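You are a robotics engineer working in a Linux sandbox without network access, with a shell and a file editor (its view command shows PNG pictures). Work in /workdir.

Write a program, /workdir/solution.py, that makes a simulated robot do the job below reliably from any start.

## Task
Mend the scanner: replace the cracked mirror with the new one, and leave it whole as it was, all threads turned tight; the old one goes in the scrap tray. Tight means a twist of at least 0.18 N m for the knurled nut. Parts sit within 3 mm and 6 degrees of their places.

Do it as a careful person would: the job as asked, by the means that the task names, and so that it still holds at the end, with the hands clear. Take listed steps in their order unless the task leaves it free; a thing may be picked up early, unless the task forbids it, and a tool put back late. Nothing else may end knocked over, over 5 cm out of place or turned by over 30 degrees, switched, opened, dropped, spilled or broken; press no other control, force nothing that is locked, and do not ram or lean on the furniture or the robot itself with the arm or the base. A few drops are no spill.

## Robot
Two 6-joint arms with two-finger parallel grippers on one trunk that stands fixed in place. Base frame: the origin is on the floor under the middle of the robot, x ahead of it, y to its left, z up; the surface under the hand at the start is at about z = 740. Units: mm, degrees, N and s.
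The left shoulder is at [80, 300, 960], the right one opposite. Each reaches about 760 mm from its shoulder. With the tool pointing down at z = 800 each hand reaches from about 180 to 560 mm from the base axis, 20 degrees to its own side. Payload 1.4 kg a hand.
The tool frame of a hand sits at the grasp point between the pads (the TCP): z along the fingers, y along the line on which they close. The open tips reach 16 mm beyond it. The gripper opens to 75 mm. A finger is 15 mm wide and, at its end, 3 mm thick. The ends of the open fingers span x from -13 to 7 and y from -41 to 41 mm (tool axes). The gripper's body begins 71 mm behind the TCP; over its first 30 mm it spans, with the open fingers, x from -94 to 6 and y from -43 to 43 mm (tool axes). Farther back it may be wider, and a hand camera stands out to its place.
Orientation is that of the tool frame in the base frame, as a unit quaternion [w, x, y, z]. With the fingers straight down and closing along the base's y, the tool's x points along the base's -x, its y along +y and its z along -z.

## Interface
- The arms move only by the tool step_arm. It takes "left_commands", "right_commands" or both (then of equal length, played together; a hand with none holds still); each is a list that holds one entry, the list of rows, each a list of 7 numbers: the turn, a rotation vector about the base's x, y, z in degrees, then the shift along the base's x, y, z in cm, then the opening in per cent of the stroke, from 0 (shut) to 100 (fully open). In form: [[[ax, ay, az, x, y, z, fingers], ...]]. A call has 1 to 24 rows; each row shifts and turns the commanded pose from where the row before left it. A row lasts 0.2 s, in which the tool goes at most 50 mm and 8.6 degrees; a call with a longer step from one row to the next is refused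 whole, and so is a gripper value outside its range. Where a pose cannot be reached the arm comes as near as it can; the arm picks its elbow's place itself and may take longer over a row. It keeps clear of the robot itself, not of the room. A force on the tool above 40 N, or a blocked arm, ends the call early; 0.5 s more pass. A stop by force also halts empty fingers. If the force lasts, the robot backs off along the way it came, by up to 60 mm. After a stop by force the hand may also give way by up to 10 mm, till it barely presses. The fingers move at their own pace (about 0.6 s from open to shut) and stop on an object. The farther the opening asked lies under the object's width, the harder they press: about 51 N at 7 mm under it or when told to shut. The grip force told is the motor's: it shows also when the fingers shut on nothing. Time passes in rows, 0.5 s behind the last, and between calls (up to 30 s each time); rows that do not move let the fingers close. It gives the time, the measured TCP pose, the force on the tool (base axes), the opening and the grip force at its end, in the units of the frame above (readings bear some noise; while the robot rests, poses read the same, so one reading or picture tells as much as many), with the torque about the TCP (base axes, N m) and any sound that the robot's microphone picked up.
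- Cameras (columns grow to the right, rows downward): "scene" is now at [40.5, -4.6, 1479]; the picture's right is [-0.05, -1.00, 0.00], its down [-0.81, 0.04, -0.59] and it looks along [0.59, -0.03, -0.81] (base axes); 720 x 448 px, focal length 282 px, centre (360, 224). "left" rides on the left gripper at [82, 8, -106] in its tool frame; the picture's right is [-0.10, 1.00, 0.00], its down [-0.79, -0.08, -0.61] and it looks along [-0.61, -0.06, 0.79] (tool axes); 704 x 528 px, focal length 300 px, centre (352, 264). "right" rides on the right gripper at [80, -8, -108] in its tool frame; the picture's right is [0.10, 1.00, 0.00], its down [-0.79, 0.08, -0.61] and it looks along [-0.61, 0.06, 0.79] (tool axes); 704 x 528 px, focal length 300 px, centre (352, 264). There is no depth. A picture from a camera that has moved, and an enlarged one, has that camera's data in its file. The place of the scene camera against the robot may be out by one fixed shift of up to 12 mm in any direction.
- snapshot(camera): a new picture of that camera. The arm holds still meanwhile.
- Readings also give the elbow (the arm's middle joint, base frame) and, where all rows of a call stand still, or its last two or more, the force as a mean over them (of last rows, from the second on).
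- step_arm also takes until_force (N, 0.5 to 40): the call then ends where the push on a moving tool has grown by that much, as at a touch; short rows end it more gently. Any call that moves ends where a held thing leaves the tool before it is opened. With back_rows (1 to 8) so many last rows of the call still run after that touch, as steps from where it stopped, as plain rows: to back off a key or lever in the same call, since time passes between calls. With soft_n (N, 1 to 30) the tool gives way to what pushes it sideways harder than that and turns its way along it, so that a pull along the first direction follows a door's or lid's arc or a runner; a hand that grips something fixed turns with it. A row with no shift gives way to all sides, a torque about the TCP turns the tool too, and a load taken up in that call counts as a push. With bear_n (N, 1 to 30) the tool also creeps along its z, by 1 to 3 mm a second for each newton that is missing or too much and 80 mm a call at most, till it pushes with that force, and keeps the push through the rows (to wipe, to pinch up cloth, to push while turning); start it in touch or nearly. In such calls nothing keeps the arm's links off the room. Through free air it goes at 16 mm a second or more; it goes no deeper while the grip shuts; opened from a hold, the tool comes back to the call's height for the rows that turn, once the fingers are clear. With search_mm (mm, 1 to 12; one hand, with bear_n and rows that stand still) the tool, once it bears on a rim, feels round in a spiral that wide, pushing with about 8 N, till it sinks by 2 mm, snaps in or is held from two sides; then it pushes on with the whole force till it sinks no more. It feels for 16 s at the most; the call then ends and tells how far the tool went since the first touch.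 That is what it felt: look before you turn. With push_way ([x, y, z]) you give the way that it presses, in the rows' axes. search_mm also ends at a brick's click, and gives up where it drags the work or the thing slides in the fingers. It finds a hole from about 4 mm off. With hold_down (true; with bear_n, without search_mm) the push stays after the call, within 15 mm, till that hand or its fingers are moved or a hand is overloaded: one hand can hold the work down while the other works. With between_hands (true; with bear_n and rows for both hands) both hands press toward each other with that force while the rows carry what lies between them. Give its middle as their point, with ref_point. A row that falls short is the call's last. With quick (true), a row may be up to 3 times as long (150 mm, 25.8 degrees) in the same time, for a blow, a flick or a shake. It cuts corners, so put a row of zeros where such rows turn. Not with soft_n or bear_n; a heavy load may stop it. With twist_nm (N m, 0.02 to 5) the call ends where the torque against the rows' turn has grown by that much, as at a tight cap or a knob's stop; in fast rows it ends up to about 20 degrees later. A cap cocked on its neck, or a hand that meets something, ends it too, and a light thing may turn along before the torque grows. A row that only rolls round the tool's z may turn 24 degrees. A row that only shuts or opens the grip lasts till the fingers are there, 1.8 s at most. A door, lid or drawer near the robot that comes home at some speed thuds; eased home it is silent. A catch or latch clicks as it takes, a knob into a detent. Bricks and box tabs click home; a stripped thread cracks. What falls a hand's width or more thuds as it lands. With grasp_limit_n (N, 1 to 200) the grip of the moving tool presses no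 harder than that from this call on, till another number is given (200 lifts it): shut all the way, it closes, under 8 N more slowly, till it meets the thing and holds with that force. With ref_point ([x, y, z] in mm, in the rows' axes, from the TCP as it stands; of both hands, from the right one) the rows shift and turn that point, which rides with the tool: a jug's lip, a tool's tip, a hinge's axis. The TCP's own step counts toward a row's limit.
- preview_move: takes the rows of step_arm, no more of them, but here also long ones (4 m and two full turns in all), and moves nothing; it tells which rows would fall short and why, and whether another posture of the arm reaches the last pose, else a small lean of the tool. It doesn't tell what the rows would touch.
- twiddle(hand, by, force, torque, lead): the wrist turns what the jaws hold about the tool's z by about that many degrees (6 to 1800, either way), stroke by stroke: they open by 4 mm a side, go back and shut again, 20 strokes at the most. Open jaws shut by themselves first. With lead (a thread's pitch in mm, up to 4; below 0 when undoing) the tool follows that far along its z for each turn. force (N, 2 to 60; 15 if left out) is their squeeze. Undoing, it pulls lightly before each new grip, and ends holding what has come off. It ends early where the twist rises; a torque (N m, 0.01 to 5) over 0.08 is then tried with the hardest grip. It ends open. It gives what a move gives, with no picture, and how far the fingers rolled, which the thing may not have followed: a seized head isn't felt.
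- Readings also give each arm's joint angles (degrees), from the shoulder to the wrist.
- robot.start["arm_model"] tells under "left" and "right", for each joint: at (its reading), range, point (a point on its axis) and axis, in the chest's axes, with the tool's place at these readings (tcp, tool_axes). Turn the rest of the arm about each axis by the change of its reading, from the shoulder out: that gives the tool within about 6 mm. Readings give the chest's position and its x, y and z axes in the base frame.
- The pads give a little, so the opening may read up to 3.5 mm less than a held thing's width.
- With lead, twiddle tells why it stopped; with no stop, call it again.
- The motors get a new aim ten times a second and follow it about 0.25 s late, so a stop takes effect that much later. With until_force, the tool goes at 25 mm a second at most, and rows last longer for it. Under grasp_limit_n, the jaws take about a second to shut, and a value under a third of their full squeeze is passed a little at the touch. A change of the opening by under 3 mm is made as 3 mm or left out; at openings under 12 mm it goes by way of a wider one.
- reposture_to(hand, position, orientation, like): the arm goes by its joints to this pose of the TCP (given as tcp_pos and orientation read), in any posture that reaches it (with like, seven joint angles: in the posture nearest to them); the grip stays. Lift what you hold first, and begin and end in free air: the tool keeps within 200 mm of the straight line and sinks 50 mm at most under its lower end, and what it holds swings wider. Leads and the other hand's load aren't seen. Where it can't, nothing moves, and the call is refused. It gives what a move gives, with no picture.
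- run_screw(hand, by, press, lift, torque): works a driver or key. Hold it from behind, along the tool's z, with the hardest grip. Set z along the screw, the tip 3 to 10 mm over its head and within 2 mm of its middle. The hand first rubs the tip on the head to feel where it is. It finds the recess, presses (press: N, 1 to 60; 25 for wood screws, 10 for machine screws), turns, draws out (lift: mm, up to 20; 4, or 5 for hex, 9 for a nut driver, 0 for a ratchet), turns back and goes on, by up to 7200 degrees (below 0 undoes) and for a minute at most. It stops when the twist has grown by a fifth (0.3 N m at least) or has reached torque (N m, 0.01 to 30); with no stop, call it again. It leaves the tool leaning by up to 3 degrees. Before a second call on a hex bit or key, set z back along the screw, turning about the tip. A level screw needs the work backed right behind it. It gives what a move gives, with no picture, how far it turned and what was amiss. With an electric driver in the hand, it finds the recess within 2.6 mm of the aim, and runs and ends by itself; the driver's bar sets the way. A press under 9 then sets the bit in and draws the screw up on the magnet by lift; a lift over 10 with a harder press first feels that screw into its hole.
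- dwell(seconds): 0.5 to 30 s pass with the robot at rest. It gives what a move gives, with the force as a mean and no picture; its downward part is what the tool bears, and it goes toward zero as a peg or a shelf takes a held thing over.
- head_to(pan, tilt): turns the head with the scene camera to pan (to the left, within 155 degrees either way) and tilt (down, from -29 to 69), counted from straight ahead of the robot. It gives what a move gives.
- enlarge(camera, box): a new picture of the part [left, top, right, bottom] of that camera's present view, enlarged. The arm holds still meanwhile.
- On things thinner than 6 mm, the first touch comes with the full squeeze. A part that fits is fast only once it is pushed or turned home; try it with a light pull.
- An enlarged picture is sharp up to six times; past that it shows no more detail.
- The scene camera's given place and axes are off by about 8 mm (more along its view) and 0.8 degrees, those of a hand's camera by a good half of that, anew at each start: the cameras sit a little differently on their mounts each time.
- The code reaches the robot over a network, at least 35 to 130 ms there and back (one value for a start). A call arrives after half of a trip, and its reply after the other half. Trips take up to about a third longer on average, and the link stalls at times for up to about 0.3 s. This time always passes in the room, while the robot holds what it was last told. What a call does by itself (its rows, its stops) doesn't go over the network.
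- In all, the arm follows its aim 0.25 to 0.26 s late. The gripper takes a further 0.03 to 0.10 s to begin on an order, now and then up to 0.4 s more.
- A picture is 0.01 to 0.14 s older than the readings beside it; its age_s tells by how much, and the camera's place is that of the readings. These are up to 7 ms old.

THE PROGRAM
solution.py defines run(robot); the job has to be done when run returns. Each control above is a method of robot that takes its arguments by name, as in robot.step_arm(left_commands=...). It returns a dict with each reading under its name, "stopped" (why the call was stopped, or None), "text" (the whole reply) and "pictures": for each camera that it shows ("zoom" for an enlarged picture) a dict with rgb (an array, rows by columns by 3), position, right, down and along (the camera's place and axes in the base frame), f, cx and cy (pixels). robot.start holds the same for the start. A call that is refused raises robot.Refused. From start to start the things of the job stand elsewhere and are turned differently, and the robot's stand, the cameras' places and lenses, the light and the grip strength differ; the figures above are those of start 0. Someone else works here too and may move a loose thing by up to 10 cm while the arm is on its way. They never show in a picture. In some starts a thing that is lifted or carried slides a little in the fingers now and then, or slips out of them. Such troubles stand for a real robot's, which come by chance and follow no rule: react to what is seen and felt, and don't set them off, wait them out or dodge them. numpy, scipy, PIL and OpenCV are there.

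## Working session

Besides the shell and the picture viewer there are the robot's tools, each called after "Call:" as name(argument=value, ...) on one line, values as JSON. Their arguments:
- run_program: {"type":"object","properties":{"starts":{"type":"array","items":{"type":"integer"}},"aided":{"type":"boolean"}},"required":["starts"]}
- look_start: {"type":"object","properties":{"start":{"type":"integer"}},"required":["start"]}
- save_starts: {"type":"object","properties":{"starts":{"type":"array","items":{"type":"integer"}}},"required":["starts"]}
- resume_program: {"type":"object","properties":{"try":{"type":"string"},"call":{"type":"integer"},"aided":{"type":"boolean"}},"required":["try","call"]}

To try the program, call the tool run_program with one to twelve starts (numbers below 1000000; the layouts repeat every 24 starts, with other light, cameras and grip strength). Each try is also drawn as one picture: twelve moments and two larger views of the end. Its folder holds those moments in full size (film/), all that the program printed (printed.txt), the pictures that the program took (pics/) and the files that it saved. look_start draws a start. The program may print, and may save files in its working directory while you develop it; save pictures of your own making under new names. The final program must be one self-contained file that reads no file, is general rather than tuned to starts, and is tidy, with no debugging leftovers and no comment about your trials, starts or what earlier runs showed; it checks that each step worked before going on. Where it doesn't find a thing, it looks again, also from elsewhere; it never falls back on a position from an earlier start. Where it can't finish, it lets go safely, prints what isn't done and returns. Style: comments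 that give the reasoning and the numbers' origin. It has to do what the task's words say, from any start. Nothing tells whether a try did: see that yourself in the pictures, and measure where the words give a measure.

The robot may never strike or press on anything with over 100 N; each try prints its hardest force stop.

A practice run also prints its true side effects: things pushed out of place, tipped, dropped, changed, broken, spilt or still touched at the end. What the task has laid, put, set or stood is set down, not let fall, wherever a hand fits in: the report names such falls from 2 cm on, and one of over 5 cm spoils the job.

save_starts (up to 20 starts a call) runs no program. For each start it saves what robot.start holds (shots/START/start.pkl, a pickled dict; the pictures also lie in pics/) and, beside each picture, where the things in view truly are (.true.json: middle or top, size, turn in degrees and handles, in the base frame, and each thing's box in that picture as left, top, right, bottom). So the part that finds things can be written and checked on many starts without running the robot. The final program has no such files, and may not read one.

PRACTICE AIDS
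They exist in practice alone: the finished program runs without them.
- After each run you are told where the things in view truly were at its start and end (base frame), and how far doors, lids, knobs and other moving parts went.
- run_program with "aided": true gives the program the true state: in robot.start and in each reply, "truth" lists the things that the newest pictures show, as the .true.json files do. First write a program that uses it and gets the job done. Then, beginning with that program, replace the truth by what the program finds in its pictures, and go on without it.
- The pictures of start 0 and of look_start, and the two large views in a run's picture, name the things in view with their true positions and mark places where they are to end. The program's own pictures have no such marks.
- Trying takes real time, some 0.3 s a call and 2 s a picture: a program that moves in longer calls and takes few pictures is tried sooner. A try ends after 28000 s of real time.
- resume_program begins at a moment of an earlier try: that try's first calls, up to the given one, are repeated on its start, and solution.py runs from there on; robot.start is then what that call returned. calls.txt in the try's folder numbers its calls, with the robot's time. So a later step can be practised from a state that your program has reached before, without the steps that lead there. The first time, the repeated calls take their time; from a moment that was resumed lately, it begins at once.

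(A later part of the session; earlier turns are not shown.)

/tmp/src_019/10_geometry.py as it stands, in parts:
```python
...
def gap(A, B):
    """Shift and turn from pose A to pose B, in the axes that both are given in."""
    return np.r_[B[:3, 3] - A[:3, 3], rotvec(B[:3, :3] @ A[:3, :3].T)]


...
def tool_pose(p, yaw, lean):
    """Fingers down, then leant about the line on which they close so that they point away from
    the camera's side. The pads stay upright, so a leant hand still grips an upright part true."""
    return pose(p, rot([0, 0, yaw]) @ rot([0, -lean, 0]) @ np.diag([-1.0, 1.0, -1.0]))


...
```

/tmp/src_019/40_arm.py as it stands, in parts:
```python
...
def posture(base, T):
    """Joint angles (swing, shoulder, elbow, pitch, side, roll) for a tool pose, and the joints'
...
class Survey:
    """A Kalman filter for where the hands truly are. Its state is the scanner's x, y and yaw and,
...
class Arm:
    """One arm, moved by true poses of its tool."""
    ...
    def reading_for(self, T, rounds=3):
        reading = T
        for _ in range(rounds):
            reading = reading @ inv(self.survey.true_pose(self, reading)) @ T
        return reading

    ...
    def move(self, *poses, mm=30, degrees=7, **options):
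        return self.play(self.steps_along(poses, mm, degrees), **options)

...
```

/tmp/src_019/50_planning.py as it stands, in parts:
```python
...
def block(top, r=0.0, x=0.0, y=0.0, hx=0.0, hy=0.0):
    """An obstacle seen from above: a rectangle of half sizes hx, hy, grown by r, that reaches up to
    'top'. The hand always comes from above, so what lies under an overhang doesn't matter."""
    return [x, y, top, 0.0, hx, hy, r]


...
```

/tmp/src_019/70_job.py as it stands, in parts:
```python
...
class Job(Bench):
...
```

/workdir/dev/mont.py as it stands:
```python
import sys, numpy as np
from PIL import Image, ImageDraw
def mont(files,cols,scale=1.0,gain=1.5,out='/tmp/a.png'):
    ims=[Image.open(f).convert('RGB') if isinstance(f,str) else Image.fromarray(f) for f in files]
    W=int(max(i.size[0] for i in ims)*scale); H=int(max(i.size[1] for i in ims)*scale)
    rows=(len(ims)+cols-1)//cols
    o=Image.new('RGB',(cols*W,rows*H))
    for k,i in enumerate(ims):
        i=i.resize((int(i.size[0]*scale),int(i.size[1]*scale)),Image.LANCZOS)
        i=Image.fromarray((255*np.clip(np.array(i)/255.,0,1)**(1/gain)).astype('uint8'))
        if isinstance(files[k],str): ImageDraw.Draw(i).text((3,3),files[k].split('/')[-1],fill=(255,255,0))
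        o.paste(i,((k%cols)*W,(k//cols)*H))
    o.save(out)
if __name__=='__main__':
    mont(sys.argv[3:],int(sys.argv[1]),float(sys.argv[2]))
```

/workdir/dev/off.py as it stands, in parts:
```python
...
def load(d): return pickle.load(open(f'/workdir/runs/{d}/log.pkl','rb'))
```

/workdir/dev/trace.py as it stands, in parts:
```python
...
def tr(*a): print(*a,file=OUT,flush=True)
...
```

```bash
cd /workdir && sed -n 800,905p runs/019_start28/trace.txt | grep -v "! call .*[0-9]  | stops" | cut -c1-230
```

```text
      fit#190 reach 8 n 150 share 0.94 [-0.6 -0.2 -0.3  0.3 -0.1 -0.2] 0.1s
 < sight_body right  = True [450.5 -63.   85.4]
 < sink 10.9  = True F[-0.5  0.3  6.8] Tz -0.02 w 25.9 part-in-body [ 0.6 -0.9  4.3 -0.3 -0.6  0.3]
> release right nut scanner call 664 t 1081.7
 < grip 38.6  = None F[1.6 1.5 2.1] Tz 0.02 w 38.9
=== step 17 turn the nut tight call 666 t 1084.3
> screw nut call 666 t 1084.3
 > reach_nut nut False call 666 t 1084.3
  > employ right call 666 t 1084.3
      fit#191 reach 8 n 100 share 0.98 [ 0.2 -0.5  0.2  0.6 -0.5 -0.1] 0.1s
  < sight_body right  = True [450.5 -63.   85.3]
      fit#192 reach 8 n 102 share 0.86 [-0.5  0.6  1.   1.4 -0.4  0. ] 0.1s
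  < sight_body right  = True [450.5 -63.   85.4]
 < reach_nut nut False  = (right 15 136.2 -53.8) 
      ! call 679 t 1106.2 stopped in row 11 (right hand): the torque grew by the amount asked; the commanded pose is now the measured on | stops so far: 1, the hardest at 40 N
 < swing right nut 15 -53.8 24.1 16 {'twist_nm': 0.15} = (False 129.1) F[ 2.2  3.2 11. ] Tz -0.11 w 24.4
 < swing right nut 15 136.2 38.6 23  = (True 128.9) F[-1.4 -1.1 20.8] Tz -0.11 w 38.1
      fit#193 reach 8 n 78 share 0.76 [ 0.1 -1.8 -2.6  2.1  1.4  0.7] 0.1s
 < sight_body right  = True [452.7 -63.3  85.2]
      fit#194 reach 3 n 55 share 0.64 [-1.  -1.1 -0.2 -0.1  0.1  0. ] 0.3s
 < sight_seated right nut (0.3 0.3 3 0.3 0.3 0.1) {'lifts': (-3, 0, 3)} = [51.0 -1.1 65.4 y0] 
      ! call 685 t 1116.9 stopped in row 12 (right hand): the torque grew by the amount asked; the commanded pose is now the measured on | right hand out of reach, approached as far as the arm can: row 12 (row 12: the arm can't ta
 < swing right nut 15 -53.8 24.1 16 {'twist_nm': 0.15} = (False 136.6) F[-12.7  -7.6  10.4] Tz -0.04 w 24.0
 < swing right nut 15 136.2 38.6 23  = (True 136.5) F[-0.2  1.3 10.9] Tz -0.06 w 38.9
      fit#195 reach 8 n 16 share 0.14 [-4.2  4.1  4.2  0.4  1.2  0.3] 0.2s
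      fit#196 reach 110 n 63 share 0.82 [-8.8 11.8 -9.1 -1.5  1.4 -1.5] 6.5s
      fit#197 reach 8 n 106 share 0.90 [ 4.8 -4.8 -3.   1.6  0.7  3.1] 0.1s
 < sight_body right  = True [446.7 -68.1  84.4]
      fit#198 reach 3 n 46 share 0.68 [ 0.3 -3.   2.4  0.1  0.1 -0. ] 0.2s
 < sight_seated right nut (0.3 0.3 3 0.3 0.3 0.1) {'lifts': (-3, 0, 3)} = [52.3 -3.0 67.7 y-0] 
      ! call 692 t 1129.3 stopped in row 3 (right hand): the force on the tool passed its limit at 40 N (the readings are from after the | stops so far: 2, the hardest at 40 N
 < swing right nut 15 -53.8 24.1 16 {'twist_nm': 0.15} = (True 190.5) F[-5.6 -4.  26.6] Tz 0.15 w 23.6
 < swing right nut 15 136.2 38.6 23  = (True 188.2) F[-2.9  0.9 25.5] Tz -0.14 w 38.1
      fit#199 reach 8 n 86 share 0.69 [-0.7  2.4 -5.7  0.7  1.4 -0.1] 0.1s
 < sight_body right  = True [444.6 -69.   82. ]
      fit#200 reach 3 n 44 share 0.60 [ 0.8 -3.  -0.8  0.1  0.1 -0. ] 0.2s
 < sight_seated right nut (0.3 0.3 3 0.3 0.3 0.1) {'lifts': (-3, 0, 3)} = None 
      ! call 699 t 1142.1 stopped in row 12 (right hand): the torque grew by the amount asked; the commanded pose is now the measured on | stops so far: 2, the hardest at 40 N
 < swing right nut 15 -53.8 24.1 16 {'twist_nm': 0.15} = (False 126.2) F[-4.1 -5.1  4.7] Tz -0.05 w 24.4
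 < swing right nut 15 136.2 38.6 23  = (True 124.2) F[4.1 5.7 4.5] Tz -0.17 w 39.0
      fit#201 reach 8 n 63 share 0.53 [ 7.5 -1.1  0.5 -3.1  2.5  1. ] 0.1s
      fit#202 reach 110 n 53 share 0.69 [ 7.8 -1.4 -7.9 -5.1 -4.7  0.7] 8.1s
      fit#203 reach 8 n 66 share 0.60 [-0.9 -0.9  0.1 -1.9 -0.4  0.4] 0.1s
 < sight_body right  = False [447.6 -62.4  83.9]
!!! TROUBLE the scanner isn't seen
> recover call 703 t 1144.7
 < grip 44.9  = None F[-1.7  1.7  2.5] Tz -0.05 w 44.9
=== step 17 turn the nut tight call 706 t 1158.0
> screw nut call 706 t 1158.0
 > reach_nut nut False call 706 t 1158.0
  > employ right call 706 t 1158.0
      fit#204 reach 8 n 101 share 0.99 [-0.2 -2.8  1.2  0.3 -0.3  1.6] 0.1s
  < sight_body right  = True [449.1 -62.8  84.9]
      fit#205 reach 8 n 100 share 0.86 [-0.6 -0.3  0.7  1.2 -0.5  0.7] 0.1s
  < sight_body right  = True [449.2 -63.   85.2]
 < reach_nut nut False  = (right 15 136.3 -63.7) 
      ! call 718 t 1181.7 stopped in row 15 (right hand): the torque grew by the amount asked; the commanded pose is now the measured on | stops so far: 2, the hardest at 40 N
 < swing right nut 15 -63.7 24.1 16 {'twist_nm': 0.15} = (False 180.0) F[-8.1 -6.7 -0.5] Tz 0.01 w 24.4
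 < swing right nut 15 136.3 38.6 23  = (True 180.1) F[-9.2 -6.3 -1.3] Tz -0.06 w 38.5
      fit#206 reach 8 n 103 share 0.92 [ 1.4 -0.5 -0.5  0.7 -0.4  0.6] 0.1s
 < sight_body right  = True [449.1 -62.8  85.3]
      fit#207 reach 3 n 64 share 0.66 [-0.5 -1.6  1.1 -0.2  0.1  0. ] 0.2s
 < sight_seated right nut (0.3 0.3 3 0.3 0.3 0.1) {'lifts': (-3, 0, 3)} = [51.5 -1.6 66.6 y0] 
```

```bash
cd /workdir && grep -h "< sink" runs/019_start*/trace.txt | cut -c1-150 | awk '{print}' | head -60; grep -n -A22 "insert .* new mirror" runs/019_start32/trace.txt | grep -v fit# | cut -c1-170
```

```text
 < sink 10  = True F[-0.1 -0.3  8.1] Tz -0.02 w 25.4 part-in-body [  75.8   52.3 -107.     0.2   -0.1   22.2]
 < sink 10  = True F[-1.9  0.5  7.7] Tz 0.02 w 25.4 part-in-body [ -78.2   53.8 -106.6   -0.3   -0.2  -17.7]
 < sink 10  = False F[-2.6  1.9  7.3] Tz -0.03 w 30.7 part-in-body [-243.4  115.2  -96.8    0.     0.3  -27.8]
 < sink 10  = True F[-0.  -0.3  7.9] Tz 0.03 w 55.0 part-in-body [-32.1 117.4 -47.6   0.2   0.1  72.6]
 < sink 10  = True F[ 0.  -0.9  7.8] Tz 0.04 w 46.0 part-in-body [ 75.8 118.7 -46.9   0.2  -0.1 132.4]
 < sink 10  = True F[-2.4 -1.6  7.6] Tz 0.00 w 29.0 part-in-body [ 217.8   53.4  -44.8   -0.1    0.3 -177.4]
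 < sink 10  = False F[-1.1 -0.5  7.9] Tz 0.03 w 29.0 part-in-body [184.4 -87.9 -41.6  -0.6   0.9 177.1]
 < sink 10  = True F[-1.3 -1.2  8.1] Tz -0.04 w 29.2 part-in-body [-130.9  144.5  -46.1    1.    -0.6 -137.6]
 < sink 20.1  = True F[3.4 0.4 7.3] Tz 0.00 w 29.0 part-in-body [-0.4  0.3 -1.8 -0.2  0.1 -0.2]
 < sink 51.2  = True F[ 3.2 -0.3  7.5] Tz 0.01 w 46.0 part-in-body [ 0.4  0.3 -0.5  0.1  0.  -0.1]
 < sink 20.0  = True F[3.4 0.  7.5] Tz 0.00 w 55.0 part-in-body [ 0.2  0.4 -1.7  0.1  0.4  0. ]
 < sink 24.2  = True F[3.6 0.1 6.5] Tz -0.01 w 30.9 part-in-body [-0.6  0.2 -0.6 -0.   0.  -0.1]
 < sink 11.1  = True F[-1.8 -0.6  6.5] Tz 0.02 w 25.8 part-in-body [-0.1  0.5  5.7  0.1  0.4  0.2]
 < sink 10.0  = True F[ 0.  -0.3  6.7] Tz 0.00 w 25.8 part-in-body [-0.5 -0.1  5.  -0.1  0.2  0. ]
 < sink 10  = True F[-2.5 -1.4  7.7] Tz 0.03 w 25.5 part-in-body [  81.9   55.  -106.8    0.5   -0.    22.3]
 < sink 10  = True F[ 0.3 -0.1  7.9] Tz 0.01 w 25.8 part-in-body [ -74.7   29.  -107.1    0.2    0.3 -107.5]
 < sink 10  = True F[-2.3  0.9  8. ] Tz 0.00 w 30.7 part-in-body [-140.6  150.9  -99.4    0.    -0.   -27.4]
 < sink 10  = True F[0.8 0.  8.5] Tz 0.03 w 55.1 part-in-body [  6.3 117.5 -47.9  -0.1   0.   -7.6]
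 < sink 10  = True F[0.7 0.6 8.4] Tz -0.01 w 45.8 part-in-body [ 101.2  149.3  -46.9    0.2    0.1 -107.4]
 < sink 10  = True F[-0.1 -0.   7.7] Tz -0.01 w 29.0 part-in-body [ 214.6   88.5  -46.3   -0.     0.1 -157.3]
 < sink 10  = True F[-3.1 -1.6  8.4] Tz 0.00 w 29.0 part-in-body [ 208.2  -64.8  -42.5    0.4   -1.5 -162.9]
 < sink 10  = True F[ 1.4 -3.4  8.2] Tz 0.05 w 29.0 part-in-body [-194.4   67.6  -46.9   -0.7   -0.9   12.1]
 < sink 21.5  = True F[0.4 0.2 7.2] Tz 0.00 w 29.0 part-in-body [ 0.4 -0.6 -1.  -0.2 -0.3  0. ]
 < sink 51.3  = True F[-3.1 -0.6  7.5] Tz 0.00 w 45.8 part-in-body [-0.1  0.4 -1.2  0.2  0.3 -0.3]
 < sink 21.0  = True F[2.8 0.  7.7] Tz 0.04 w 55.1 part-in-body [ 0.2 -0.1 -2.2 -0.  -0.1  0.2]
 < sink 24.8  = True F[-0.8  0.1  7. ] Tz 0.02 w 30.7 part-in-body [-0.3 -0.4 -1.  -0.   0.1 -0.1]
 < sink 10.7  = True F[3.  0.1 6.5] Tz 0.01 w 25.8 part-in-body [-0.7 -0.   5.4  0.   0.1  0.1]
 < sink 11.0  = True F[-0.1 -0.1  6.4] Tz -0.03 w 25.5 part-in-body [ 0.3 -0.   5.1 -0.3  0.1 -0. ]
 < sink 10  = True F[-0.4  0.   7.5] Tz -0.02 w 25.4 part-in-body [ -20.2  102.4 -105.8   -0.1   -0.1   82.1]
 < sink 10  = True F[-0.4 -0.3  8.2] Tz -0.03 w 25.4 part-in-body [ -76.6   -8.1 -107.1    0.    -0.1 -118.3]
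 < sink 10  = True F[0.9 0.8 8. ] Tz -0.06 w 30.8 part-in-body [-239.6  -63.4  -99.3    0.1   -0.3  -28.2]
 < sink 10  = True F[-2.5 -2.4  7.7] Tz 0.01 w 55.1 part-in-body [123.7 104.9 -45.7   0.1  -0.1  21.9]
 < sink 10  = True F[-1.8 -0.2  9. ] Tz 0.00 w 45.9 part-in-body [-198.    38.9  -46.7   -0.    -0.   -88.2]
 < sink 10  = False F[1.5 2.1 8. ] Tz 0.01 w 28.9 part-in-body [238.9 143.1 -43.   -0.4   0.1 -98.1]
 < sink 10  = True F[-0.3 -0.1  7.8] Tz 0.02 w 29.2 part-in-body [ 209.4   -9.2  -41.5    0.2   -0.9 -125. ]
 < sink 10  = True F[-2.1  0.2  9.2] Tz -0.04 w 28.9 part-in-body [-345.4    7.2  -47.    -0.    -0.2 -158.3]
 < sink 21.2  = True F[-1.8 -0.6  7.5] Tz -0.01 w 29.2 part-in-body [-0.9 -0.2 -1.   0.   0.2  0.2]
 < sink 51.7  = True F[1.3 0.7 7.7] Tz -0.02 w 45.9 part-in-body [-0.1  0.3 -0.6  0.1  0.  -0. ]
 < sink 22.0  = True F[0.3 0.6 7.6] Tz -0.02 w 55.1 part-in-body [ 0.3 -0.5 -1.8 -0.1 -0.2 -0.3]
 < sink 25.6  = True F[-1.2 -0.   6.4] Tz -0.02 w 30.8 part-in-body [-0.6 -0.2 -0.4  0.  -0.  -0.2]
 < sink 10.6  = True F[-2.3 -1.5  6.8] Tz 0.06 w 25.4 part-in-body [-0.2 -0.1  5.  -0.3  0.4  0.1]
 < sink 11.6  = True F[1.6 1.1 7.3] Tz -0.01 w 25.9 part-in-body [ 0.4  0.2  5.1  0.2 -0.2 -0. ]
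 < sink 10  = True F[-0.1 -0.8  7.7] Tz 0.02 w 25.7 part-in-body [  -9.9  109.5 -108.7   -0.2    0.1   83.6]
 < sink 10  = True F[0.4 0.3 8.2] Tz 0.01 w 25.4 part-in-body [ -76.9   12.7 -108.3    0.3   -0.2 -136.1]
 < sink 10  = True F[ 0.1 -0.5  7.5] Tz 0.01 w 30.4 part-in-body [-253.6  -17.4  -98.7    0.2    0.3  133.4]
 < sink 10  = True F[-1.9 -0.4  7.9] Tz 0.05 w 55.0 part-in-body [-54.6 116.6 -46.    0.1  -0.    3.5]
 < sink 10  = True F[-0.8 -0.3  7.7] Tz 0.00 w 45.6 part-in-body [ 38.  195.6 -47.8   0.    0.1  13.8]
 < sink 10  = True F[1.4 1.1 8. ] Tz 0.03 w 28.9 part-in-body [134.2 295.2 -47.9   0.   -0.2 -86.4]
 < sink 10  = True F[2.1 2.  7.9] Tz 0.04 w 28.9 part-in-body [265.6 205.4 -43.8   0.7  -1.5 -90.7]
 < sink 10  = True F[-1.6 -0.1  8. ] Tz 0.00 w 28.9 part-in-body [-144.3   90.9  -47.8   -0.2    0.2   63.9]
 < sink 22.5  = True F[2.9 0.2 7.7] Tz -0.04 w 28.9 part-in-body [-0.5 -0.6 -1.8  0.   0.1  0. ]
 < sink 51.4  = True F[3.9 0.3 8.1] Tz 0.01 w 45.6 part-in-body [-0.4 -0.7 -1.5 -0.   0.2 -0.2]
 < sink 21.2  = True F[-4.  -0.5  7.5] Tz 0.01 w 55.0 part-in-body [-0.4 -0.5 -2.3  0.   0.  -0.1]
 < sink 25.3  = False F[ 0.3 -0.2  6.7] Tz -0.03 w 30.4 part-in-body [  -0.    -0.8    3.7   -0.5   -0.5 -179.9]
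 < sink 1.5  = True F[-8.5 -2.4  6.5] Tz 0.12 w 30.8 part-in-body [ -0.1   1.2   1.7   4.5  -3.8 179.8]
 < sink 9.1  = True F[ 4.6 -0.5  6.6] Tz -0.03 w 25.7 part-in-body [-0.4  0.1  5.2 -0.4  0.1 -0.1]
 < sink 10.7  = True F[4.3 1.1 6.6] Tz -0.01 w 25.4 part-in-body [-0.  -0.3  3.9 -0.5 -0.5 -0.1]
 < sink 10  = True F[-0.5  0.1  8.1] Tz 0.00 w 25.6 part-in-body [ -13.8  103.2 -108.     0.1    0.    85.1]
 < sink 10  = True F[-1.4  0.2  8.4] Tz -0.04 w 25.6 part-in-body [ -81.5   -1.4 -109.5    0.1   -0.1 -125.4]
 < sink 10  = True F[-1.4 -0.7  8.8] Tz 0.02 w 30.8 part-in-body [-244.1   65.3 -100.1   -0.3    0.   -35.2]
322:> insert right new mirror [0.0 0.0 0.0 y-180] 0.0 call 372 t 584.4
325- < sight_held right new mirror  = None F[-3.  -1.6 -1.6] Tz 0.05 w 28.7 part-in-body [ -0.6  -2.1 103.7  -0.1   0.2   0.2]
327- < sight_body right  = True [ 457.2 -104.3  156. ]
330- < sight_held right new mirror  = None F[0.5 0.1 0.7] Tz 0.01 w 28.7 part-in-body [ 0.6  0.1 29.6 -0.  -0.   0.1]
332- < sight_body right  = True [ 457.3 -104.4  156. ]
333- < sink 19.7  = True F[-2.1 -0.9  7. ] Tz -0.05 w 28.7 part-in-body [ 0.4  0.  -1.3 -0.2  0.2  0.2]
334-> release right new mirror scanner call 386 t 602.1
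335- < grip 42.0  = None F[-0.2  0.2  2.5] Tz -0.02 w 41.8
336-=== step 11 fit the light shield call 388 t 605.3
338-< sight right light shield False  = True [300.6 26.9 741.7 y-121][([310.0, 23.0, 749.0], 59.0, 0)]
339-> plan light shield [457.3 -104.4 786.0 y156] range(0, 360, 10) call 391 t 608.8
340-< plan light shield [457.3 -104.4 786.0 y156] range(0, 360, 10)  = (right 10 200 [457.3 -104.4 786.0 y156] True) 
341-> pick right light shield 10 200 call 391 t 608.8
343- < sight right light shield  = True [299.3 27.9 741.9 y-121][([310.0, 23.0, 749.0], 59.0, 0)]
344- < grip 41.5  = None F[0.2 0.  0. ] Tz -0.01 w 45.8
```

```bash
cd /workdir && python3 dev/mont.py 3 0.7 runs/019_start28/fit_0{192,193,195,196,197,199,201,205,206}.jpg; grep "call 685" runs/019_start28/trace.txt; sed -n 668,686p runs/019_start28/calls.txt | tr '\n' ';'
```

```text
      ! call 685 t 1116.9 stopped in row 12 (right hand): the torque grew by the amount asked; the commanded pose is now the measured on | right hand out of reach, approached as far as the arm can: row 12 (row 12: the arm can't take that pose from this posture; short by 2.0 mm and 8.0 degrees) | stops so far: 1, the hardest at 40 N
668 1088.4 s step_arm;669 1088.5 s enlarge;670 1093.0 s step_arm;671 1093.0 s enlarge;672 1094.5 s step_arm;673 1095.7 s step_arm;674 1096.9 s step_arm;675 1098.1 s step_arm;676 1099.3 s step_arm;677 1100.5 s step_arm;678 1101.7 s step_arm;679 1106.2 s step_arm;680 1108.5 s step_arm;681 1108.6 s enlarge;682 1109.0 s enlarge;683 1110.6 s step_arm;684 1111.8 s step_arm;685 1116.9 s step_arm;686 1119.4 s step_arm;
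```

View /tmp/a.png

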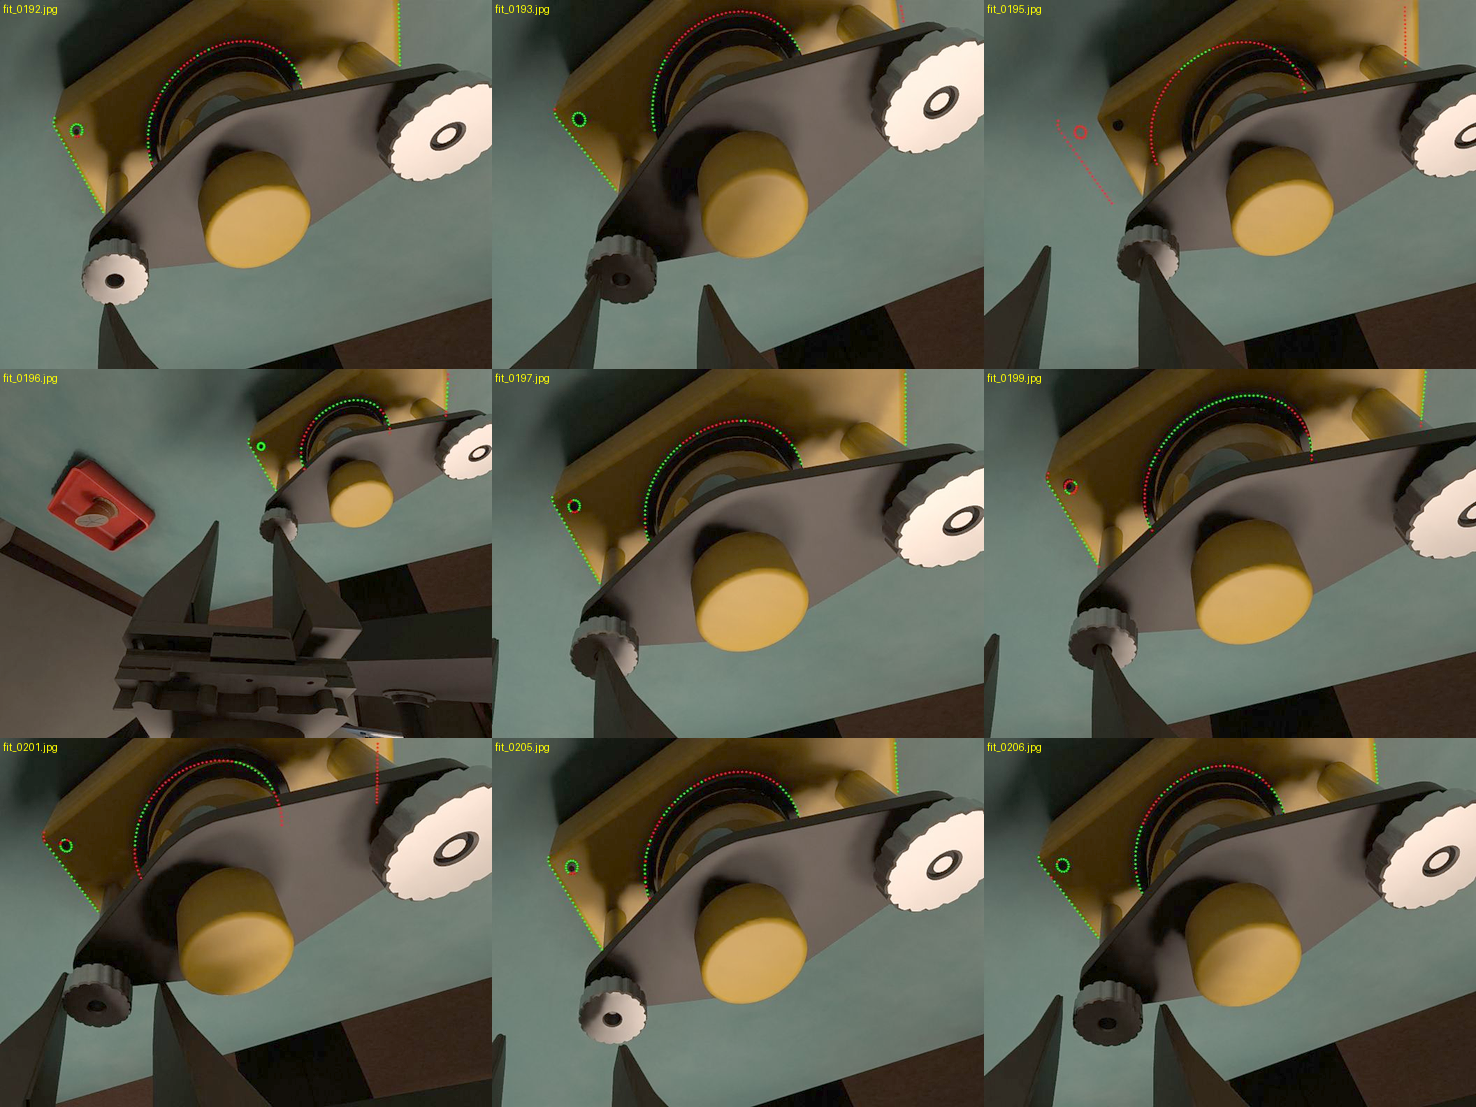

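```bash
cd /workdir && cat dev/mkres.py build.sh && cat > dev/verbose.py <<'EOF'

_play=Arm.play
def play(self,steps,openings=None,**o):
    before=self.reading; ok=_play(self,steps,openings,**o); s=np.sum(steps,0)
    tr('        play n%d asked'%len(steps),s,'got',gap(before,self.reading),'q',np.array(self.reply[self.side+'_joint angles']),'F',self.force,'w %.1f'%self.width,o or '')
    return ok
Arm.play=play
_settle=Arm.settle
def settle(self,T,*a):
    ok=_settle(self,T,*a); tr('        settle',ok,gap(self.tool,T),'model q',posture(self.base,self.reading_for(T))[0]); return ok
Arm.settle=settle
EOF
cat > /tmp/stop.py <<'EOF'
_sw=Job.swing; NS=[0]
def swing(self,*a,**k):
    NS[0]+=1
    if NS[0]>4: raise SystemExit
    return _sw(self,*a,**k)
Job.swing=swing
EOF
python3 dev/mkres.py 019_start28 17 && ./build.sh dev/trace.py dev/verbose.py dev/res.py /tmp/stop.py
```

```text
import sys,base64,zlib,pickle,glob
f=glob.glob(f'/workdir/runs/{sys.argv[1]}*/state_{sys.argv[2]}.pkl')[0]
b=open(f,'rb').read()
open('/workdir/dev/res.py','w').write(f'\nSTATE={base64.b64encode(b).decode()!r}\n')
print(f,'call',pickle.loads(zlib.decompress(b))[0],len(b))
#!/bin/bash
cd /workdir; cat src/*.py > solution.py
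for f in "$@"; do cat $f >> solution.py; done
python3 -m py_compile solution.py
/workdir/runs/019_start28/state_17.pkl call 666 52892
```

Call:
resume_program(try="019_start28", call=666, aided=true)

```text
start 28: the program ran to its end; ended at 1118 s after 20 calls; force stops 1, the hardest at 40 N; side effects: none; picture: runs/020_start28/film.png
truly, at the start (base frame, mm): scanner body middle [461.0, -65.0, 800.0], turned -95.0 degrees; mirror middle [575.0, -60.0, 764.0], turned -149.0 degrees; light shield middle [461.0, -65.0, 795.0], turned -95.0 degrees; scanner window middle [461.0, -65.0, 812.0], turned -95.0 degrees; laser head middle [461.0, -65.0, 854.0], turned -95.0 degrees; knurled nut middle [465.0, -14.0, 854.0], turned -95.0 degrees; knurled nut middle [456.0, -117.0, 854.0], turned -95.0 degrees; cracked mirror middle [461.0, -65.0, 810.0], turned -95.0 degrees; scan scrap top [552.0, 259.0, 744.0], turned -91.0 degrees; scrap tray middle [552.0, 259.0, 755.0], turned -91.0 degrees
truly, at the end (base frame, mm): scanner body middle [461.0, -65.0, 800.0], turned -95.0 degrees; mirror middle [461.0, -65.0, 810.0], turned -94.0 degrees; light shield middle [460.0, -65.0, 795.0], turned -80.0 degrees; scanner window middle [460.0, -66.0, 812.0], turned -84.0 degrees; laser head middle [461.0, -65.0, 854.0], turned -95.0 degrees; knurled nut middle [465.0, -14.0, 860.0], turned 78.0 degrees; knurled nut middle [456.0, -117.0, 854.0], turned -45.0 degrees; cracked mirror middle [554.0, 258.0, 768.0], turned -70.0 degrees; scan scrap top [552.0, 259.0, 744.0], turned -91.0 degrees; scrap tray middle [552.0, 259.0, 755.0], turned -91.0 degrees; leaflet middle [761.0, -140.0, 873.0], turned -80.0 degrees
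stopped at step 99
calls 686 t 1118.2
```

```bash
cd /workdir && cut -c1-260 runs/020_start28/trace.txt
```

```text
=== step 17 turn the nut tight call 666 t 0
> screw nut call 666 t 0
 > reach_nut nut False call 666 t 0
  > employ right call 666 t 0
      ! call 667 t 1085.7  | stops so far: 1, the hardest at 40 N
        play n1 asked [-0.1  0.  15.  -0.   0.   0. ] got [-0.1 -0.1 15.4 -0.2  0.1  0.1] q [ 37.2  44.8   0.   56.8  60.5 100.4  40.7] F [-8.2 -6.5 -1.6] w 38.9 
      ! call 668 t 1087.7  | stops so far: 1, the hardest at 40 N
        play n7 asked [-25.1 -19.8  80.   -4.2  -1.6  39.9] got [-24.9 -19.3  78.4  -4.5  -1.7  39.4] q [37.3 38.   0.  50.7 70.7 91.4  1.8] F [-0.1  0.8 -1.3] w 38.9 
      fit#1 reach 8 n 95 share 0.95 [ 0.6  0.3  0.9  0.5 -0.2 -0. ] 0.1s
  < sight_body right  = True [450.5 -63.   85.4]
      ! call 670 t 1092.1  | stops so far: 1, the hardest at 40 N
        play n15 asked [ 30.6  16.6 -80.4  -8.4  -5.  100.2] got [ 44.5  27.  -74.3  -9.9  -9.8  99.8] q [ 36.6  54.1   0.   39.   79.3  75.9 -99.5] F [-7.8 -5.3 -5. ] w 38.9 
      fit#2 reach 8 n 99 share 0.85 [ 0.   1.   0.5  1.2 -0.4 -0. ] 0.1s
  < sight_body right  = True [450.5 -63.   85.4]
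      ! call 672 t 1093.6  | stops so far: 1, the hardest at 40 N
        play n3 asked [-11.2  -8.7 -11.4  -2.1   3.   -0. ] got [ -6.8  -6.8 -13.4  -1.7   2.3   0.4] q [ 36.6  54.4   0.   41.1  79.8  76.  -99.9] F [ 3.8  3.7 -1.1] w 38.9 
      ! call 673 t 1094.8  | stops so far: 1, the hardest at 40 N
        play n3 asked [-5.7 -3.2 -0.7 -0.7  1.2 -0.3] got [-4.2 -2.3 -0.9 -0.4  0.8 -0.4] q [ 36.6  53.9   0.   42.2  80.   75.8 -99.5] F [ 1.1  2.  -1.5] w 38.9 
      ! call 674 t 1096.0  | stops so far: 1, the hardest at 40 N
        play n3 asked [-2.4 -1.4  0.  -0.4  0.5 -0. ] got [-0.3 -0.1 -0.8 -0.1  0.   0. ] q [ 36.6  54.    0.   42.2  80.1  75.8 -99.5] F [ 2.4  2.5 -3.4] w 38.9 
      ! call 675 t 1097.2  | stops so far: 1, the hardest at 40 N
        play n3 asked [-2.1 -1.3  0.7 -0.3  0.5 -0. ] got [ 1.5  1.5  0.8  0.3 -0.3  0.1] q [ 36.6  54.2   0.   41.7  80.   75.8 -99.6] F [ 0.9  1.5 -3.3] w 38.9 
        settle False [-4.2 -3.1  0.5 -0.7  0.8 -0.2] model q [ 36.6  53.9  42.1  80.9  14.2 -99.4]
      ! call 676 t 1098.6  | stops so far: 1, the hardest at 40 N
        play n4 asked [ -4.1  -3.1 -24.   -0.7   0.8  -0.2] got [-14.2 -11.1 -15.4  -2.    2.9   0.3] q [  36.5   52.4    0.    48.2   78.9   75.7 -100. ] F [ 4.3  2.4 11.7] w 39.1 {'until_force': None}
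 < reach_nut nut False  = (right 15 136.2 -53.8) 
      ! call 677 t 1099.8  | stops so far: 1, the hardest at 40 N
        play n3 asked [ 8.1  6.4 -6.9  1.1 -1.7 -0.4] got [ 0.   0.9 -1.8 -0.  -0.2 -0.4] q [ 36.6  52.1   0.   49.3  77.8  75.8 -99.5] F [-3.1 -2.6 17.6] w 38.9 
      ! call 678 t 1101.0  | stops so far: 1, the hardest at 40 N
        play n3 asked [ 8.1  5.7 -5.4  1.1 -1.5 -0.1] got [ 0.8  0.6 -1.8 -0.2  0.2 -0.3] q [ 36.7  53.    0.   48.   78.4  75.8 -99.1] F [-4.8 -3.5 23.5] w 38.5 
        settle False [ 9.3  6.4 -6.2  1.6 -2.1  0.2] model q [ 36.6  53.1  49.   74.7  14.2 -99.4]
      ! call 679 t 1105.8 stopped in row 13 (right hand): the torque grew by the amount asked; the commanded pose is now the measured on | stops so far: 1, the hardest at 40 N
        play n14 asked [   5.    12.5   -4.8   17.7    7.5 -188.9] got [  22.3   17.5    9.9   20.5    7.5 -150.3] q [ 37.2  43.5   0.   65.   49.1 103.5  51.9] F [ 2.3  3.3 11. ] w 23.6 {'quick': True, 'twist_nm': 0.15}
 < swing right nut 15 -53.8 24.1 16 {'twist_nm': 0.15} = (False 151.2) F[ 2.3  3.3 11. ] Tz -0.08 w 23.6
      ! call 680 t 1108.5  | stops so far: 1, the hardest at 40 N
        play n9 asked [-13.  -11.  -15.3 -17.9  -2.1 151. ] got [-15.3 -11.  -16.5 -25.2 -11.1 149.2] q [ 37.2  49.8   0.   55.6  69.6  76.9 -98.7] F [-1.9 -0.7  1. ] w 38.5 {'quick': True}
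 < swing right nut 15 136.2 38.6 23  = (True 151.3) F[-1.9 -0.7  1. ] Tz -0.05 w 38.5
      fit#3 reach 8 n 103 share 0.88 [-0.6 -1.  -3.   0.5 -0.3 -0.2] 0.1s
 < sight_body right  = True [451.3 -63.9  84.9]
      fit#4 reach 3 n 61 share 0.64 [ 1.   0.4  0.6  0.1 -0.  -0. ] 0.3s
 < sight_seated right nut (0.3 0.3 3 0.3 0.3 0.1) {'lifts': (-3, 0, 3)} = [53.0 0.4 66.1 y-0] 
      ! call 683 t 1110.5  | stops so far: 1, the hardest at 40 N
        play n3 asked [ 4.  -0.5  2.9  0.1  1.3  0.3] got [ 4.7 -1.1  0.6  0.2  1.3  0.3] q [ 36.4  52.7   0.   51.2  72.8  75.9 -99.7] F [-5.1 -2.7  0. ] w 38.5 
      ! call 684 t 1111.7  | stops so far: 1, the hardest at 40 N
        play n3 asked [ 0.2  0.4  2.5  0.   0.3 -0. ] got [ 0.1  0.2  2.3  0.1  0.5 -0.1] q [ 36.3  53.3   0.   49.5  74.3  75.6 -99.8] F [-5.9 -3.7 -1.2] w 38.5 
        settle False [ 0.2  0.2  0.7 -0.  -0.1  0. ] model q [ 36.4  53.3  49.2  74.4  14.3 -99.7]
      ! call 685 t 1115.3  | stops so far: 1, the hardest at 40 N
        play n14 asked [  -4.1    6.3    2.7   16.3    9.8 -189. ] got [ -5.    7.    3.  -14.7  -9.6 169.2] q [ 37.5  51.2   0.   52.8  70.2 105.5  91.7] F [-5.2 -5.7 -2.8] w 25.9 {'quick': True, 'twist_nm': 0.15}
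 < swing right nut 15 -53.8 24.1 16 {'twist_nm': 0.15} = (True 189.9) F[-5.2 -5.7 -2.8] Tz 0.08 w 25.9
      ! call 686 t 1118.2  | stops so far: 1, the hardest at 40 N
        play n11 asked [  5.2  -6.8  -2.8 -16.7  -9.8 189. ] got [   5.7   -6.5   -2.1   15.    10.2 -169.4] q [ 36.2  52.8   0.   50.2  73.5  75.3 -99.6] F [-8.3 -4.9 -2. ] w 38.9 {'quick': True}
 < swing right nut 15 136.2 38.6 23  = (True 189.7) F[-8.3 -4.9 -2. ] Tz -0.04 w 38.9
        settle True [-0.5 -0.3 -0.5 -0.5  0.   0.3] model q [ 36.4  53.3  49.4  74.2  14.3 -99.7]
```

```bash
cd /workdir && cat dev/off.py | head -40; cat > dev/st.py <<'EOF'
"""load a checkpoint offline: job=state('019_start28',17)"""
import sys,os,glob,base64,pickle,zlib,io
import numpy as np
os.chdir('/tmp')
G={'__name__':'solution'}
src=''.join(open(f).read() for f in sorted(glob.glob('/workdir/src/*.py')))
exec(compile(src,'solution','exec'),G)
class R: 
    Refused=Exception
def state(run,k):
    f=glob.glob(f'/workdir/runs/{run}*/state_{k}.pkl')[0]
    n,st,b=pickle.loads(zlib.decompress(open(f,'rb').read())); r=R(); r.start=st
    class U(pickle.Unpickler):
        def persistent_load(s,i): return r if i=='robot' else G[i[4:]]
    return U(io.BytesIO(b)).load()[1]
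np.set_printoptions(precision=1,suppress=True,linewidth=200)
EOF
cd dev && python3 -c "
from st import *
for s in (24,25,26,27,28,30,31,32,34,35):
    j=state('019_start%d'%s,17)
    for side in ('right','left'):
        b=j.survey.block[side]; print(s,side,j.survey.x[b][:15],'sd',np.sqrt(np.diag(j.survey.P)[b][:6]))
print(j.robot.start['arm_model']['right']['range'])
"
```

```text
import sys,glob,pickle,time
for f in sorted(glob.glob('/workdir/src/*.py')): exec(compile(open(f).read(),f,'exec'))
sys.path.insert(0,'/workdir/dev')
from mont import mont
np.set_printoptions(precision=2, suppress=True, linewidth=200)
def placed(model,T): return [Solid(apply(T,s.points),s.colour,s.traced) for s in model]
def topic(l):
    T=l['told']; p=Picture(dict(rgb=l['rgb'],f=l['f'],cx=l['centre'][0]+.5,cy=l['centre'][1]+.5,right=T[:3,0],down=T[:3,1],along=T[:3,2],position=T[:3,3])); p.raw=l['rgb']; return p
def draw(pic,edges,gain=1.4,im=None):
    if im is None: im=np.ascontiguousarray((255*(pic.raw/255.)**(1/gain)).astype('uint8'))
    pts,n,c=edges
    if len(pts)==0: return im
    uv=pic.project(pts); off,st=pic.edges(uv,n,c,3)
    for u,g in zip(uv,(abs(off)<1.5)&(st>2.5)): cv2.circle(im,tuple(np.round(u*16).astype(int)),18,(0,255,0) if g else (255,0,0),-1,cv2.LINE_AA,4)
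    return im
def load(d): return pickle.load(open(f'/workdir/runs/{d}/log.pkl','rb'))
24 right [-0.1 -0.9  1.1  0.3  2.1  1.3  3.4 -1.4 -0.7  0.3 -0.3  0.2  0.2 -0.   0.1] sd [0.5 0.5 0.5 0.2 0.1 0.2]
24 left [0. 0. 0. 0. 0. 0. 0. 0. 0. 0. 0. 0. 0. 0. 0.] sd [0.5 1.  1.2 3.5 2.5 1.5]
25 right [ 0.  -0.5  0.4  0.6 -1.1  1.3  0.2  1.9 -1.2  0.   0.1  0.7  0.2 -0.   0.3] sd [0.5 0.5 0.5 0.2 0.1 0.2]
25 left [0. 0. 0. 0. 0. 0. 0. 0. 0. 0. 0. 0. 0. 0. 0.] sd [0.5 1.  1.2 3.5 2.5 1.5]
26 right [-0.  -0.5  0.1  2.7  1.2  1.2  1.8 -2.7 -1.6 -0.   0.1  0.5  0.4  0.4  0.2] sd [0.5 0.5 0.5 0.2 0.1 0.2]
26 left [0. 0. 0. 0. 0. 0. 0. 0. 0. 0. 0. 0. 0. 0. 0.] sd [0.5 1.  1.2 3.5 2.5 1.5]
27 right [-0.1  0.1 -0.4  2.4  2.3  2.3  2.6 -4.  -1.4 -0.  -0.   1.   0.1  0.1  0.2] sd [0.5 0.5 0.5 0.2 0.1 0.2]
27 left [0. 0. 0. 0. 0. 0. 0. 0. 0. 0. 0. 0. 0. 0. 0.] sd [0.5 1.  1.2 3.5 2.5 1.5]
28 right [-0.1  0.3 -0.9  5.6  0.6 -0.6 10.  -0.4 -3.7  0.1  0.2  0.9  0.4  0.3  0.2] sd [0.4 0.5 0.5 0.2 0.1 0.2]
28 left [-0.  -0.3  0.3  1.7  1.3 -1.5 -5.3 -1.  -4.1 -0.2  0.1  0.4 -0.1  0.   0. ] sd [0.4 0.7 0.8 0.9 0.2 0.4]
30 right [-0.  -0.7 -0.  -0.5  1.3  0.7 -0.2 -0.9 -0.8 -0.4 -0.3  0.4  0.5  0.3  0.3] sd [0.5 0.5 0.4 0.2 0.1 0.2]
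30 left [0. 0. 0. 0. 0. 0. 0. 0. 0. 0. 0. 0. 0. 0. 0.] sd [0.5 1.  1.2 3.5 2.5 1.5]
31 right [ 0.1 -0.4 -0.2  2.6 -1.8 -1.   0.   0.1 -3.2 -0.7 -0.1  1.8  0.2  0.1  0.1] sd [0.5 0.5 0.5 0.2 0.1 0.2]
31 left [0. 0. 0. 0. 0. 0. 0. 0. 0. 0. 0. 0. 0. 0. 0.] sd [0.5 1.  1.2 3.5 2.5 1.5]
32 right [-0.1 -0.8  0.8  1.2  2.4 -0.1 -0.7 -2.1 -2.4 -0.5 -0.   1.   0.3 -0.   0.1] sd [0.5 0.5 0.5 0.2 0.1 0.2]
32 left [0. 0. 0. 0. 0. 0. 0. 0. 0. 0. 0. 0. 0. 0. 0.] sd [0.5 1.  1.2 3.5 2.5 1.5]
34 right [ 0.  -0.1 -0.3  0.8 -1.5  0.5  5.6  1.5 -1.3 -0.5 -0.1 -0.2  0.2  0.4  0.4] sd [0.4 0.4 0.4 0.2 0.1 0.2]
34 left [-0.1 -0.1  0.5 -1.4  0.2  1.8 -1.5 -1.5 -0.1 -0.4  0.   0.8  0.1  0.1  0.1] sd [0.4 0.7 0.7 0.5 0.1 0.3]
35 right [-0.  -0.7  0.2  1.2 -0.7  0.9  2.2 -0.6 -2.4  0.1  0.3  0.5  0.2  0.1  0.2] sd [0.5 0.5 0.5 0.2 0.1 0.2]
35 left [0. 0. 0. 0. 0. 0. 0. 0. 0. 0. 0. 0. 0. 0. 0.] sd [0.5 1.  1.2 3.5 2.5 1.5]
[[-148.0, 173.0], [-88.0, 118.0], [0.0, 0.0], [2.0, 175.0], [-88.0, 88.0], [2.0, 178.0], [-118.0, 118.0]]
```

```bash
cd /workdir && cat > /tmp/probe.py <<'EOF'

def run(robot):
    np.set_printoptions(precision=1, suppress=True, linewidth=220)
    s=Survey()
    for side in ('right','left'):
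        a=Arm(robot,side,s)
        for roll in (0,100,-100):
            T=tool_pose([*(a.base[:2]+[330,0]),930],roll,20); a.move(T); out=[]
            for k in range(7):
                p=posture(a.base,a.reading)[0][3]
                v=np.r_[0,0,0,0,(74-p) if k==0 else 2.5,0]
                a.play([v/2,v/2,np.zeros(6)]); out.append(a.reply[side+'_joint angles'][4])
            print(side,roll,out,a.torque,'R' if 'out of reach' in a.reply['text'] else '')
            a.play([np.r_[0,0,0,0,-7,0]]*2)
EOF
./build.sh /tmp/probe.py
```

```text
(no output)
```

Call:
run_program(starts=[28,30], aided=true)

```text
start 28: the program crashed; ended at 2 s after 2 calls; force stops 0; side effects: none; picture: runs/021_start28/film.png
truly, at the start (base frame, mm): scanner body middle [461.0, -65.0, 800.0], turned -95.0 degrees; mirror middle [575.0, -60.0, 764.0], turned -149.0 degrees; light shield middle [461.0, -65.0, 795.0], turned -95.0 degrees; scanner window middle [461.0, -65.0, 812.0], turned -95.0 degrees; laser head middle [461.0, -65.0, 854.0], turned -95.0 degrees; knurled nut middle [465.0, -14.0, 854.0], turned -95.0 degrees; knurled nut middle [456.0, -117.0, 854.0], turned -95.0 degrees; cracked mirror middle [461.0, -65.0, 810.0], turned -95.0 degrees; scan scrap top [552.0, 259.0, 744.0], turned -91.0 degrees; scrap tray middle [552.0, 259.0, 755.0], turned -91.0 degrees
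truly, at the end (base frame, mm): scanner body middle [461.0, -65.0, 800.0], turned -95.0 degrees; mirror middle [575.0, -60.0, 764.0], turned -149.0 degrees; light shield middle [461.0, -65.0, 795.0], turned -95.0 degrees; scanner window middle [461.0, -65.0, 812.0], turned -95.0 degrees; laser head middle [461.0, -65.0, 854.0], turned -95.0 degrees; knurled nut middle [465.0, -14.0, 854.0], turned -95.0 degrees; knurled nut middle [456.0, -117.0, 854.0], turned -95.0 degrees; cracked mirror middle [461.0, -65.0, 810.0], turned -95.0 degrees; scan scrap top [552.0, 259.0, 744.0], turned -91.0 degrees; scrap tray middle [552.0, 259.0, 755.0], turned -91.0 degrees; leaflet middle [761.0, -140.0, 873.0], turned -80.0 degrees
Traceback (most recent call last):
  File "solution.py", line 1475, in run
    a.play([v/2,v/2,np.zeros(6)]); out.append(a.reply[side+'_joint angles'][4])
    ~~~~~~^^^^^^^^^^^^^^^^^^^^^^^
  File "solution.py", line 587, in play
    reply = self.take(self.robot.step_arm(**{self.side + "_commands": [rows[i:i + 24]]}, **options))
                      ~~~~~~~~~~~~~~~~~~~^^^^^^^^^^^^^^^^^^^^^^^^^^^^^^^^^^^^^^^^^^^^^^^^^^^^^^^^^^
Refused: row 1 steps farther than a row can; nothing moved

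start 30: the program crashed; ended at 3 s after 2 calls; force stops 0; side effects: none; picture: runs/021_start30/film.png
truly, at the start (base frame, mm): scanner body middle [464.0, -395.0, 800.0], turned -168.0 degrees; mirror middle [430.0, -524.0, 764.0], turned 161.0 degrees; light shield middle [464.0, -395.0, 795.0], turned -168.0 degrees; scanner window middle [464.0, -395.0, 812.0], turned -168.0 degrees; laser head middle [464.0, -395.0, 854.0], turned -168.0 degrees; knurled nut middle [514.0, -385.0, 854.0], turned -168.0 degrees; knurled nut middle [413.0, -406.0, 854.0], turned -168.0 degrees; cracked mirror middle [464.0, -395.0, 810.0], turned -168.0 degrees; scan scrap top [429.0, -161.0, 744.0], turned -65.0 degrees
truly, at the end (base frame, mm): scanner body middle [464.0, -395.0, 800.0], turned -168.0 degrees; mirror middle [430.0, -524.0, 764.0], turned 161.0 degrees; light shield middle [464.0, -395.0, 795.0], turned -168.0 degrees; scanner window middle [464.0, -395.0, 812.0], turned -168.0 degrees; laser head middle [464.0, -395.0, 854.0], turned -168.0 degrees; knurled nut middle [514.0, -385.0, 854.0], turned -168.0 degrees; knurled nut middle [413.0, -406.0, 854.0], turned -168.0 degrees; cracked mirror middle [464.0, -395.0, 810.0], turned -168.0 degrees; scan scrap top [429.0, -161.0, 744.0], turned -65.0 degrees; scrap tray middle [429.0, -161.0, 755.0], turned -65.0 degrees; leaflet middle [682.0, -245.0, 873.0], turned -90.0 degrees
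Traceback (most recent call last):
  File "solution.py", line 1475, in run
    a.play([v/2,v/2,np.zeros(6)]); out.append(a.reply[side+'_joint angles'][4])
    ~~~~~~^^^^^^^^^^^^^^^^^^^^^^^
  File "solution.py", line 587, in play
    reply = self.take(self.robot.step_arm(**{self.side + "_commands": [rows[i:i + 24]]}, **options))
                      ~~~~~~~~~~~~~~~~~~~^^^^^^^^^^^^^^^^^^^^^^^^^^^^^^^^^^^^^^^^^^^^^^^^^^^^^^^^^^
Refused: row 1 steps farther than a row can; nothing moved
```

```bash
cd /workdir && sed -i 's|a.play(\[v/2,v/2,np.zeros(6)\])|a.play([v/6]*6+[np.zeros(6)])|; s|a.play(\[np.r_\[0,0,0,0,-7,0\]\]\*2)|a.play([np.r_[0,0,0,0,-7,0]]*3)|; s|T=tool_pose(\[\*(a.base\[:2\]+\[330,0\]),930\],roll,20); a.move(T)|T=tool_pose([*(a.base[:2]+[400,0]),960],roll,10); a.move(tool_pose(T[:3,3],0,10),T)|' /tmp/probe.py && cat /tmp/probe.py && ./build.sh /tmp/probe.py
```

```text
def run(robot):
    np.set_printoptions(precision=1, suppress=True, linewidth=220)
    s=Survey()
    for side in ('right','left'):
        a=Arm(robot,side,s)
        for roll in (0,100,-100):
            T=tool_pose([*(a.base[:2]+[400,0]),960],roll,10); a.move(tool_pose(T[:3,3],0,10),T); out=[]
            for k in range(7):
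                p=posture(a.base,a.reading)[0][3]
                v=np.r_[0,0,0,0,(74-p) if k==0 else 2.5,0]
                a.play([v/6]*6+[np.zeros(6)]); out.append(a.reply[side+'_joint angles'][4])
            print(side,roll,out,a.torque,'R' if 'out of reach' in a.reply['text'] else '')
            a.play([np.r_[0,0,0,0,-7,0]]*3)
```

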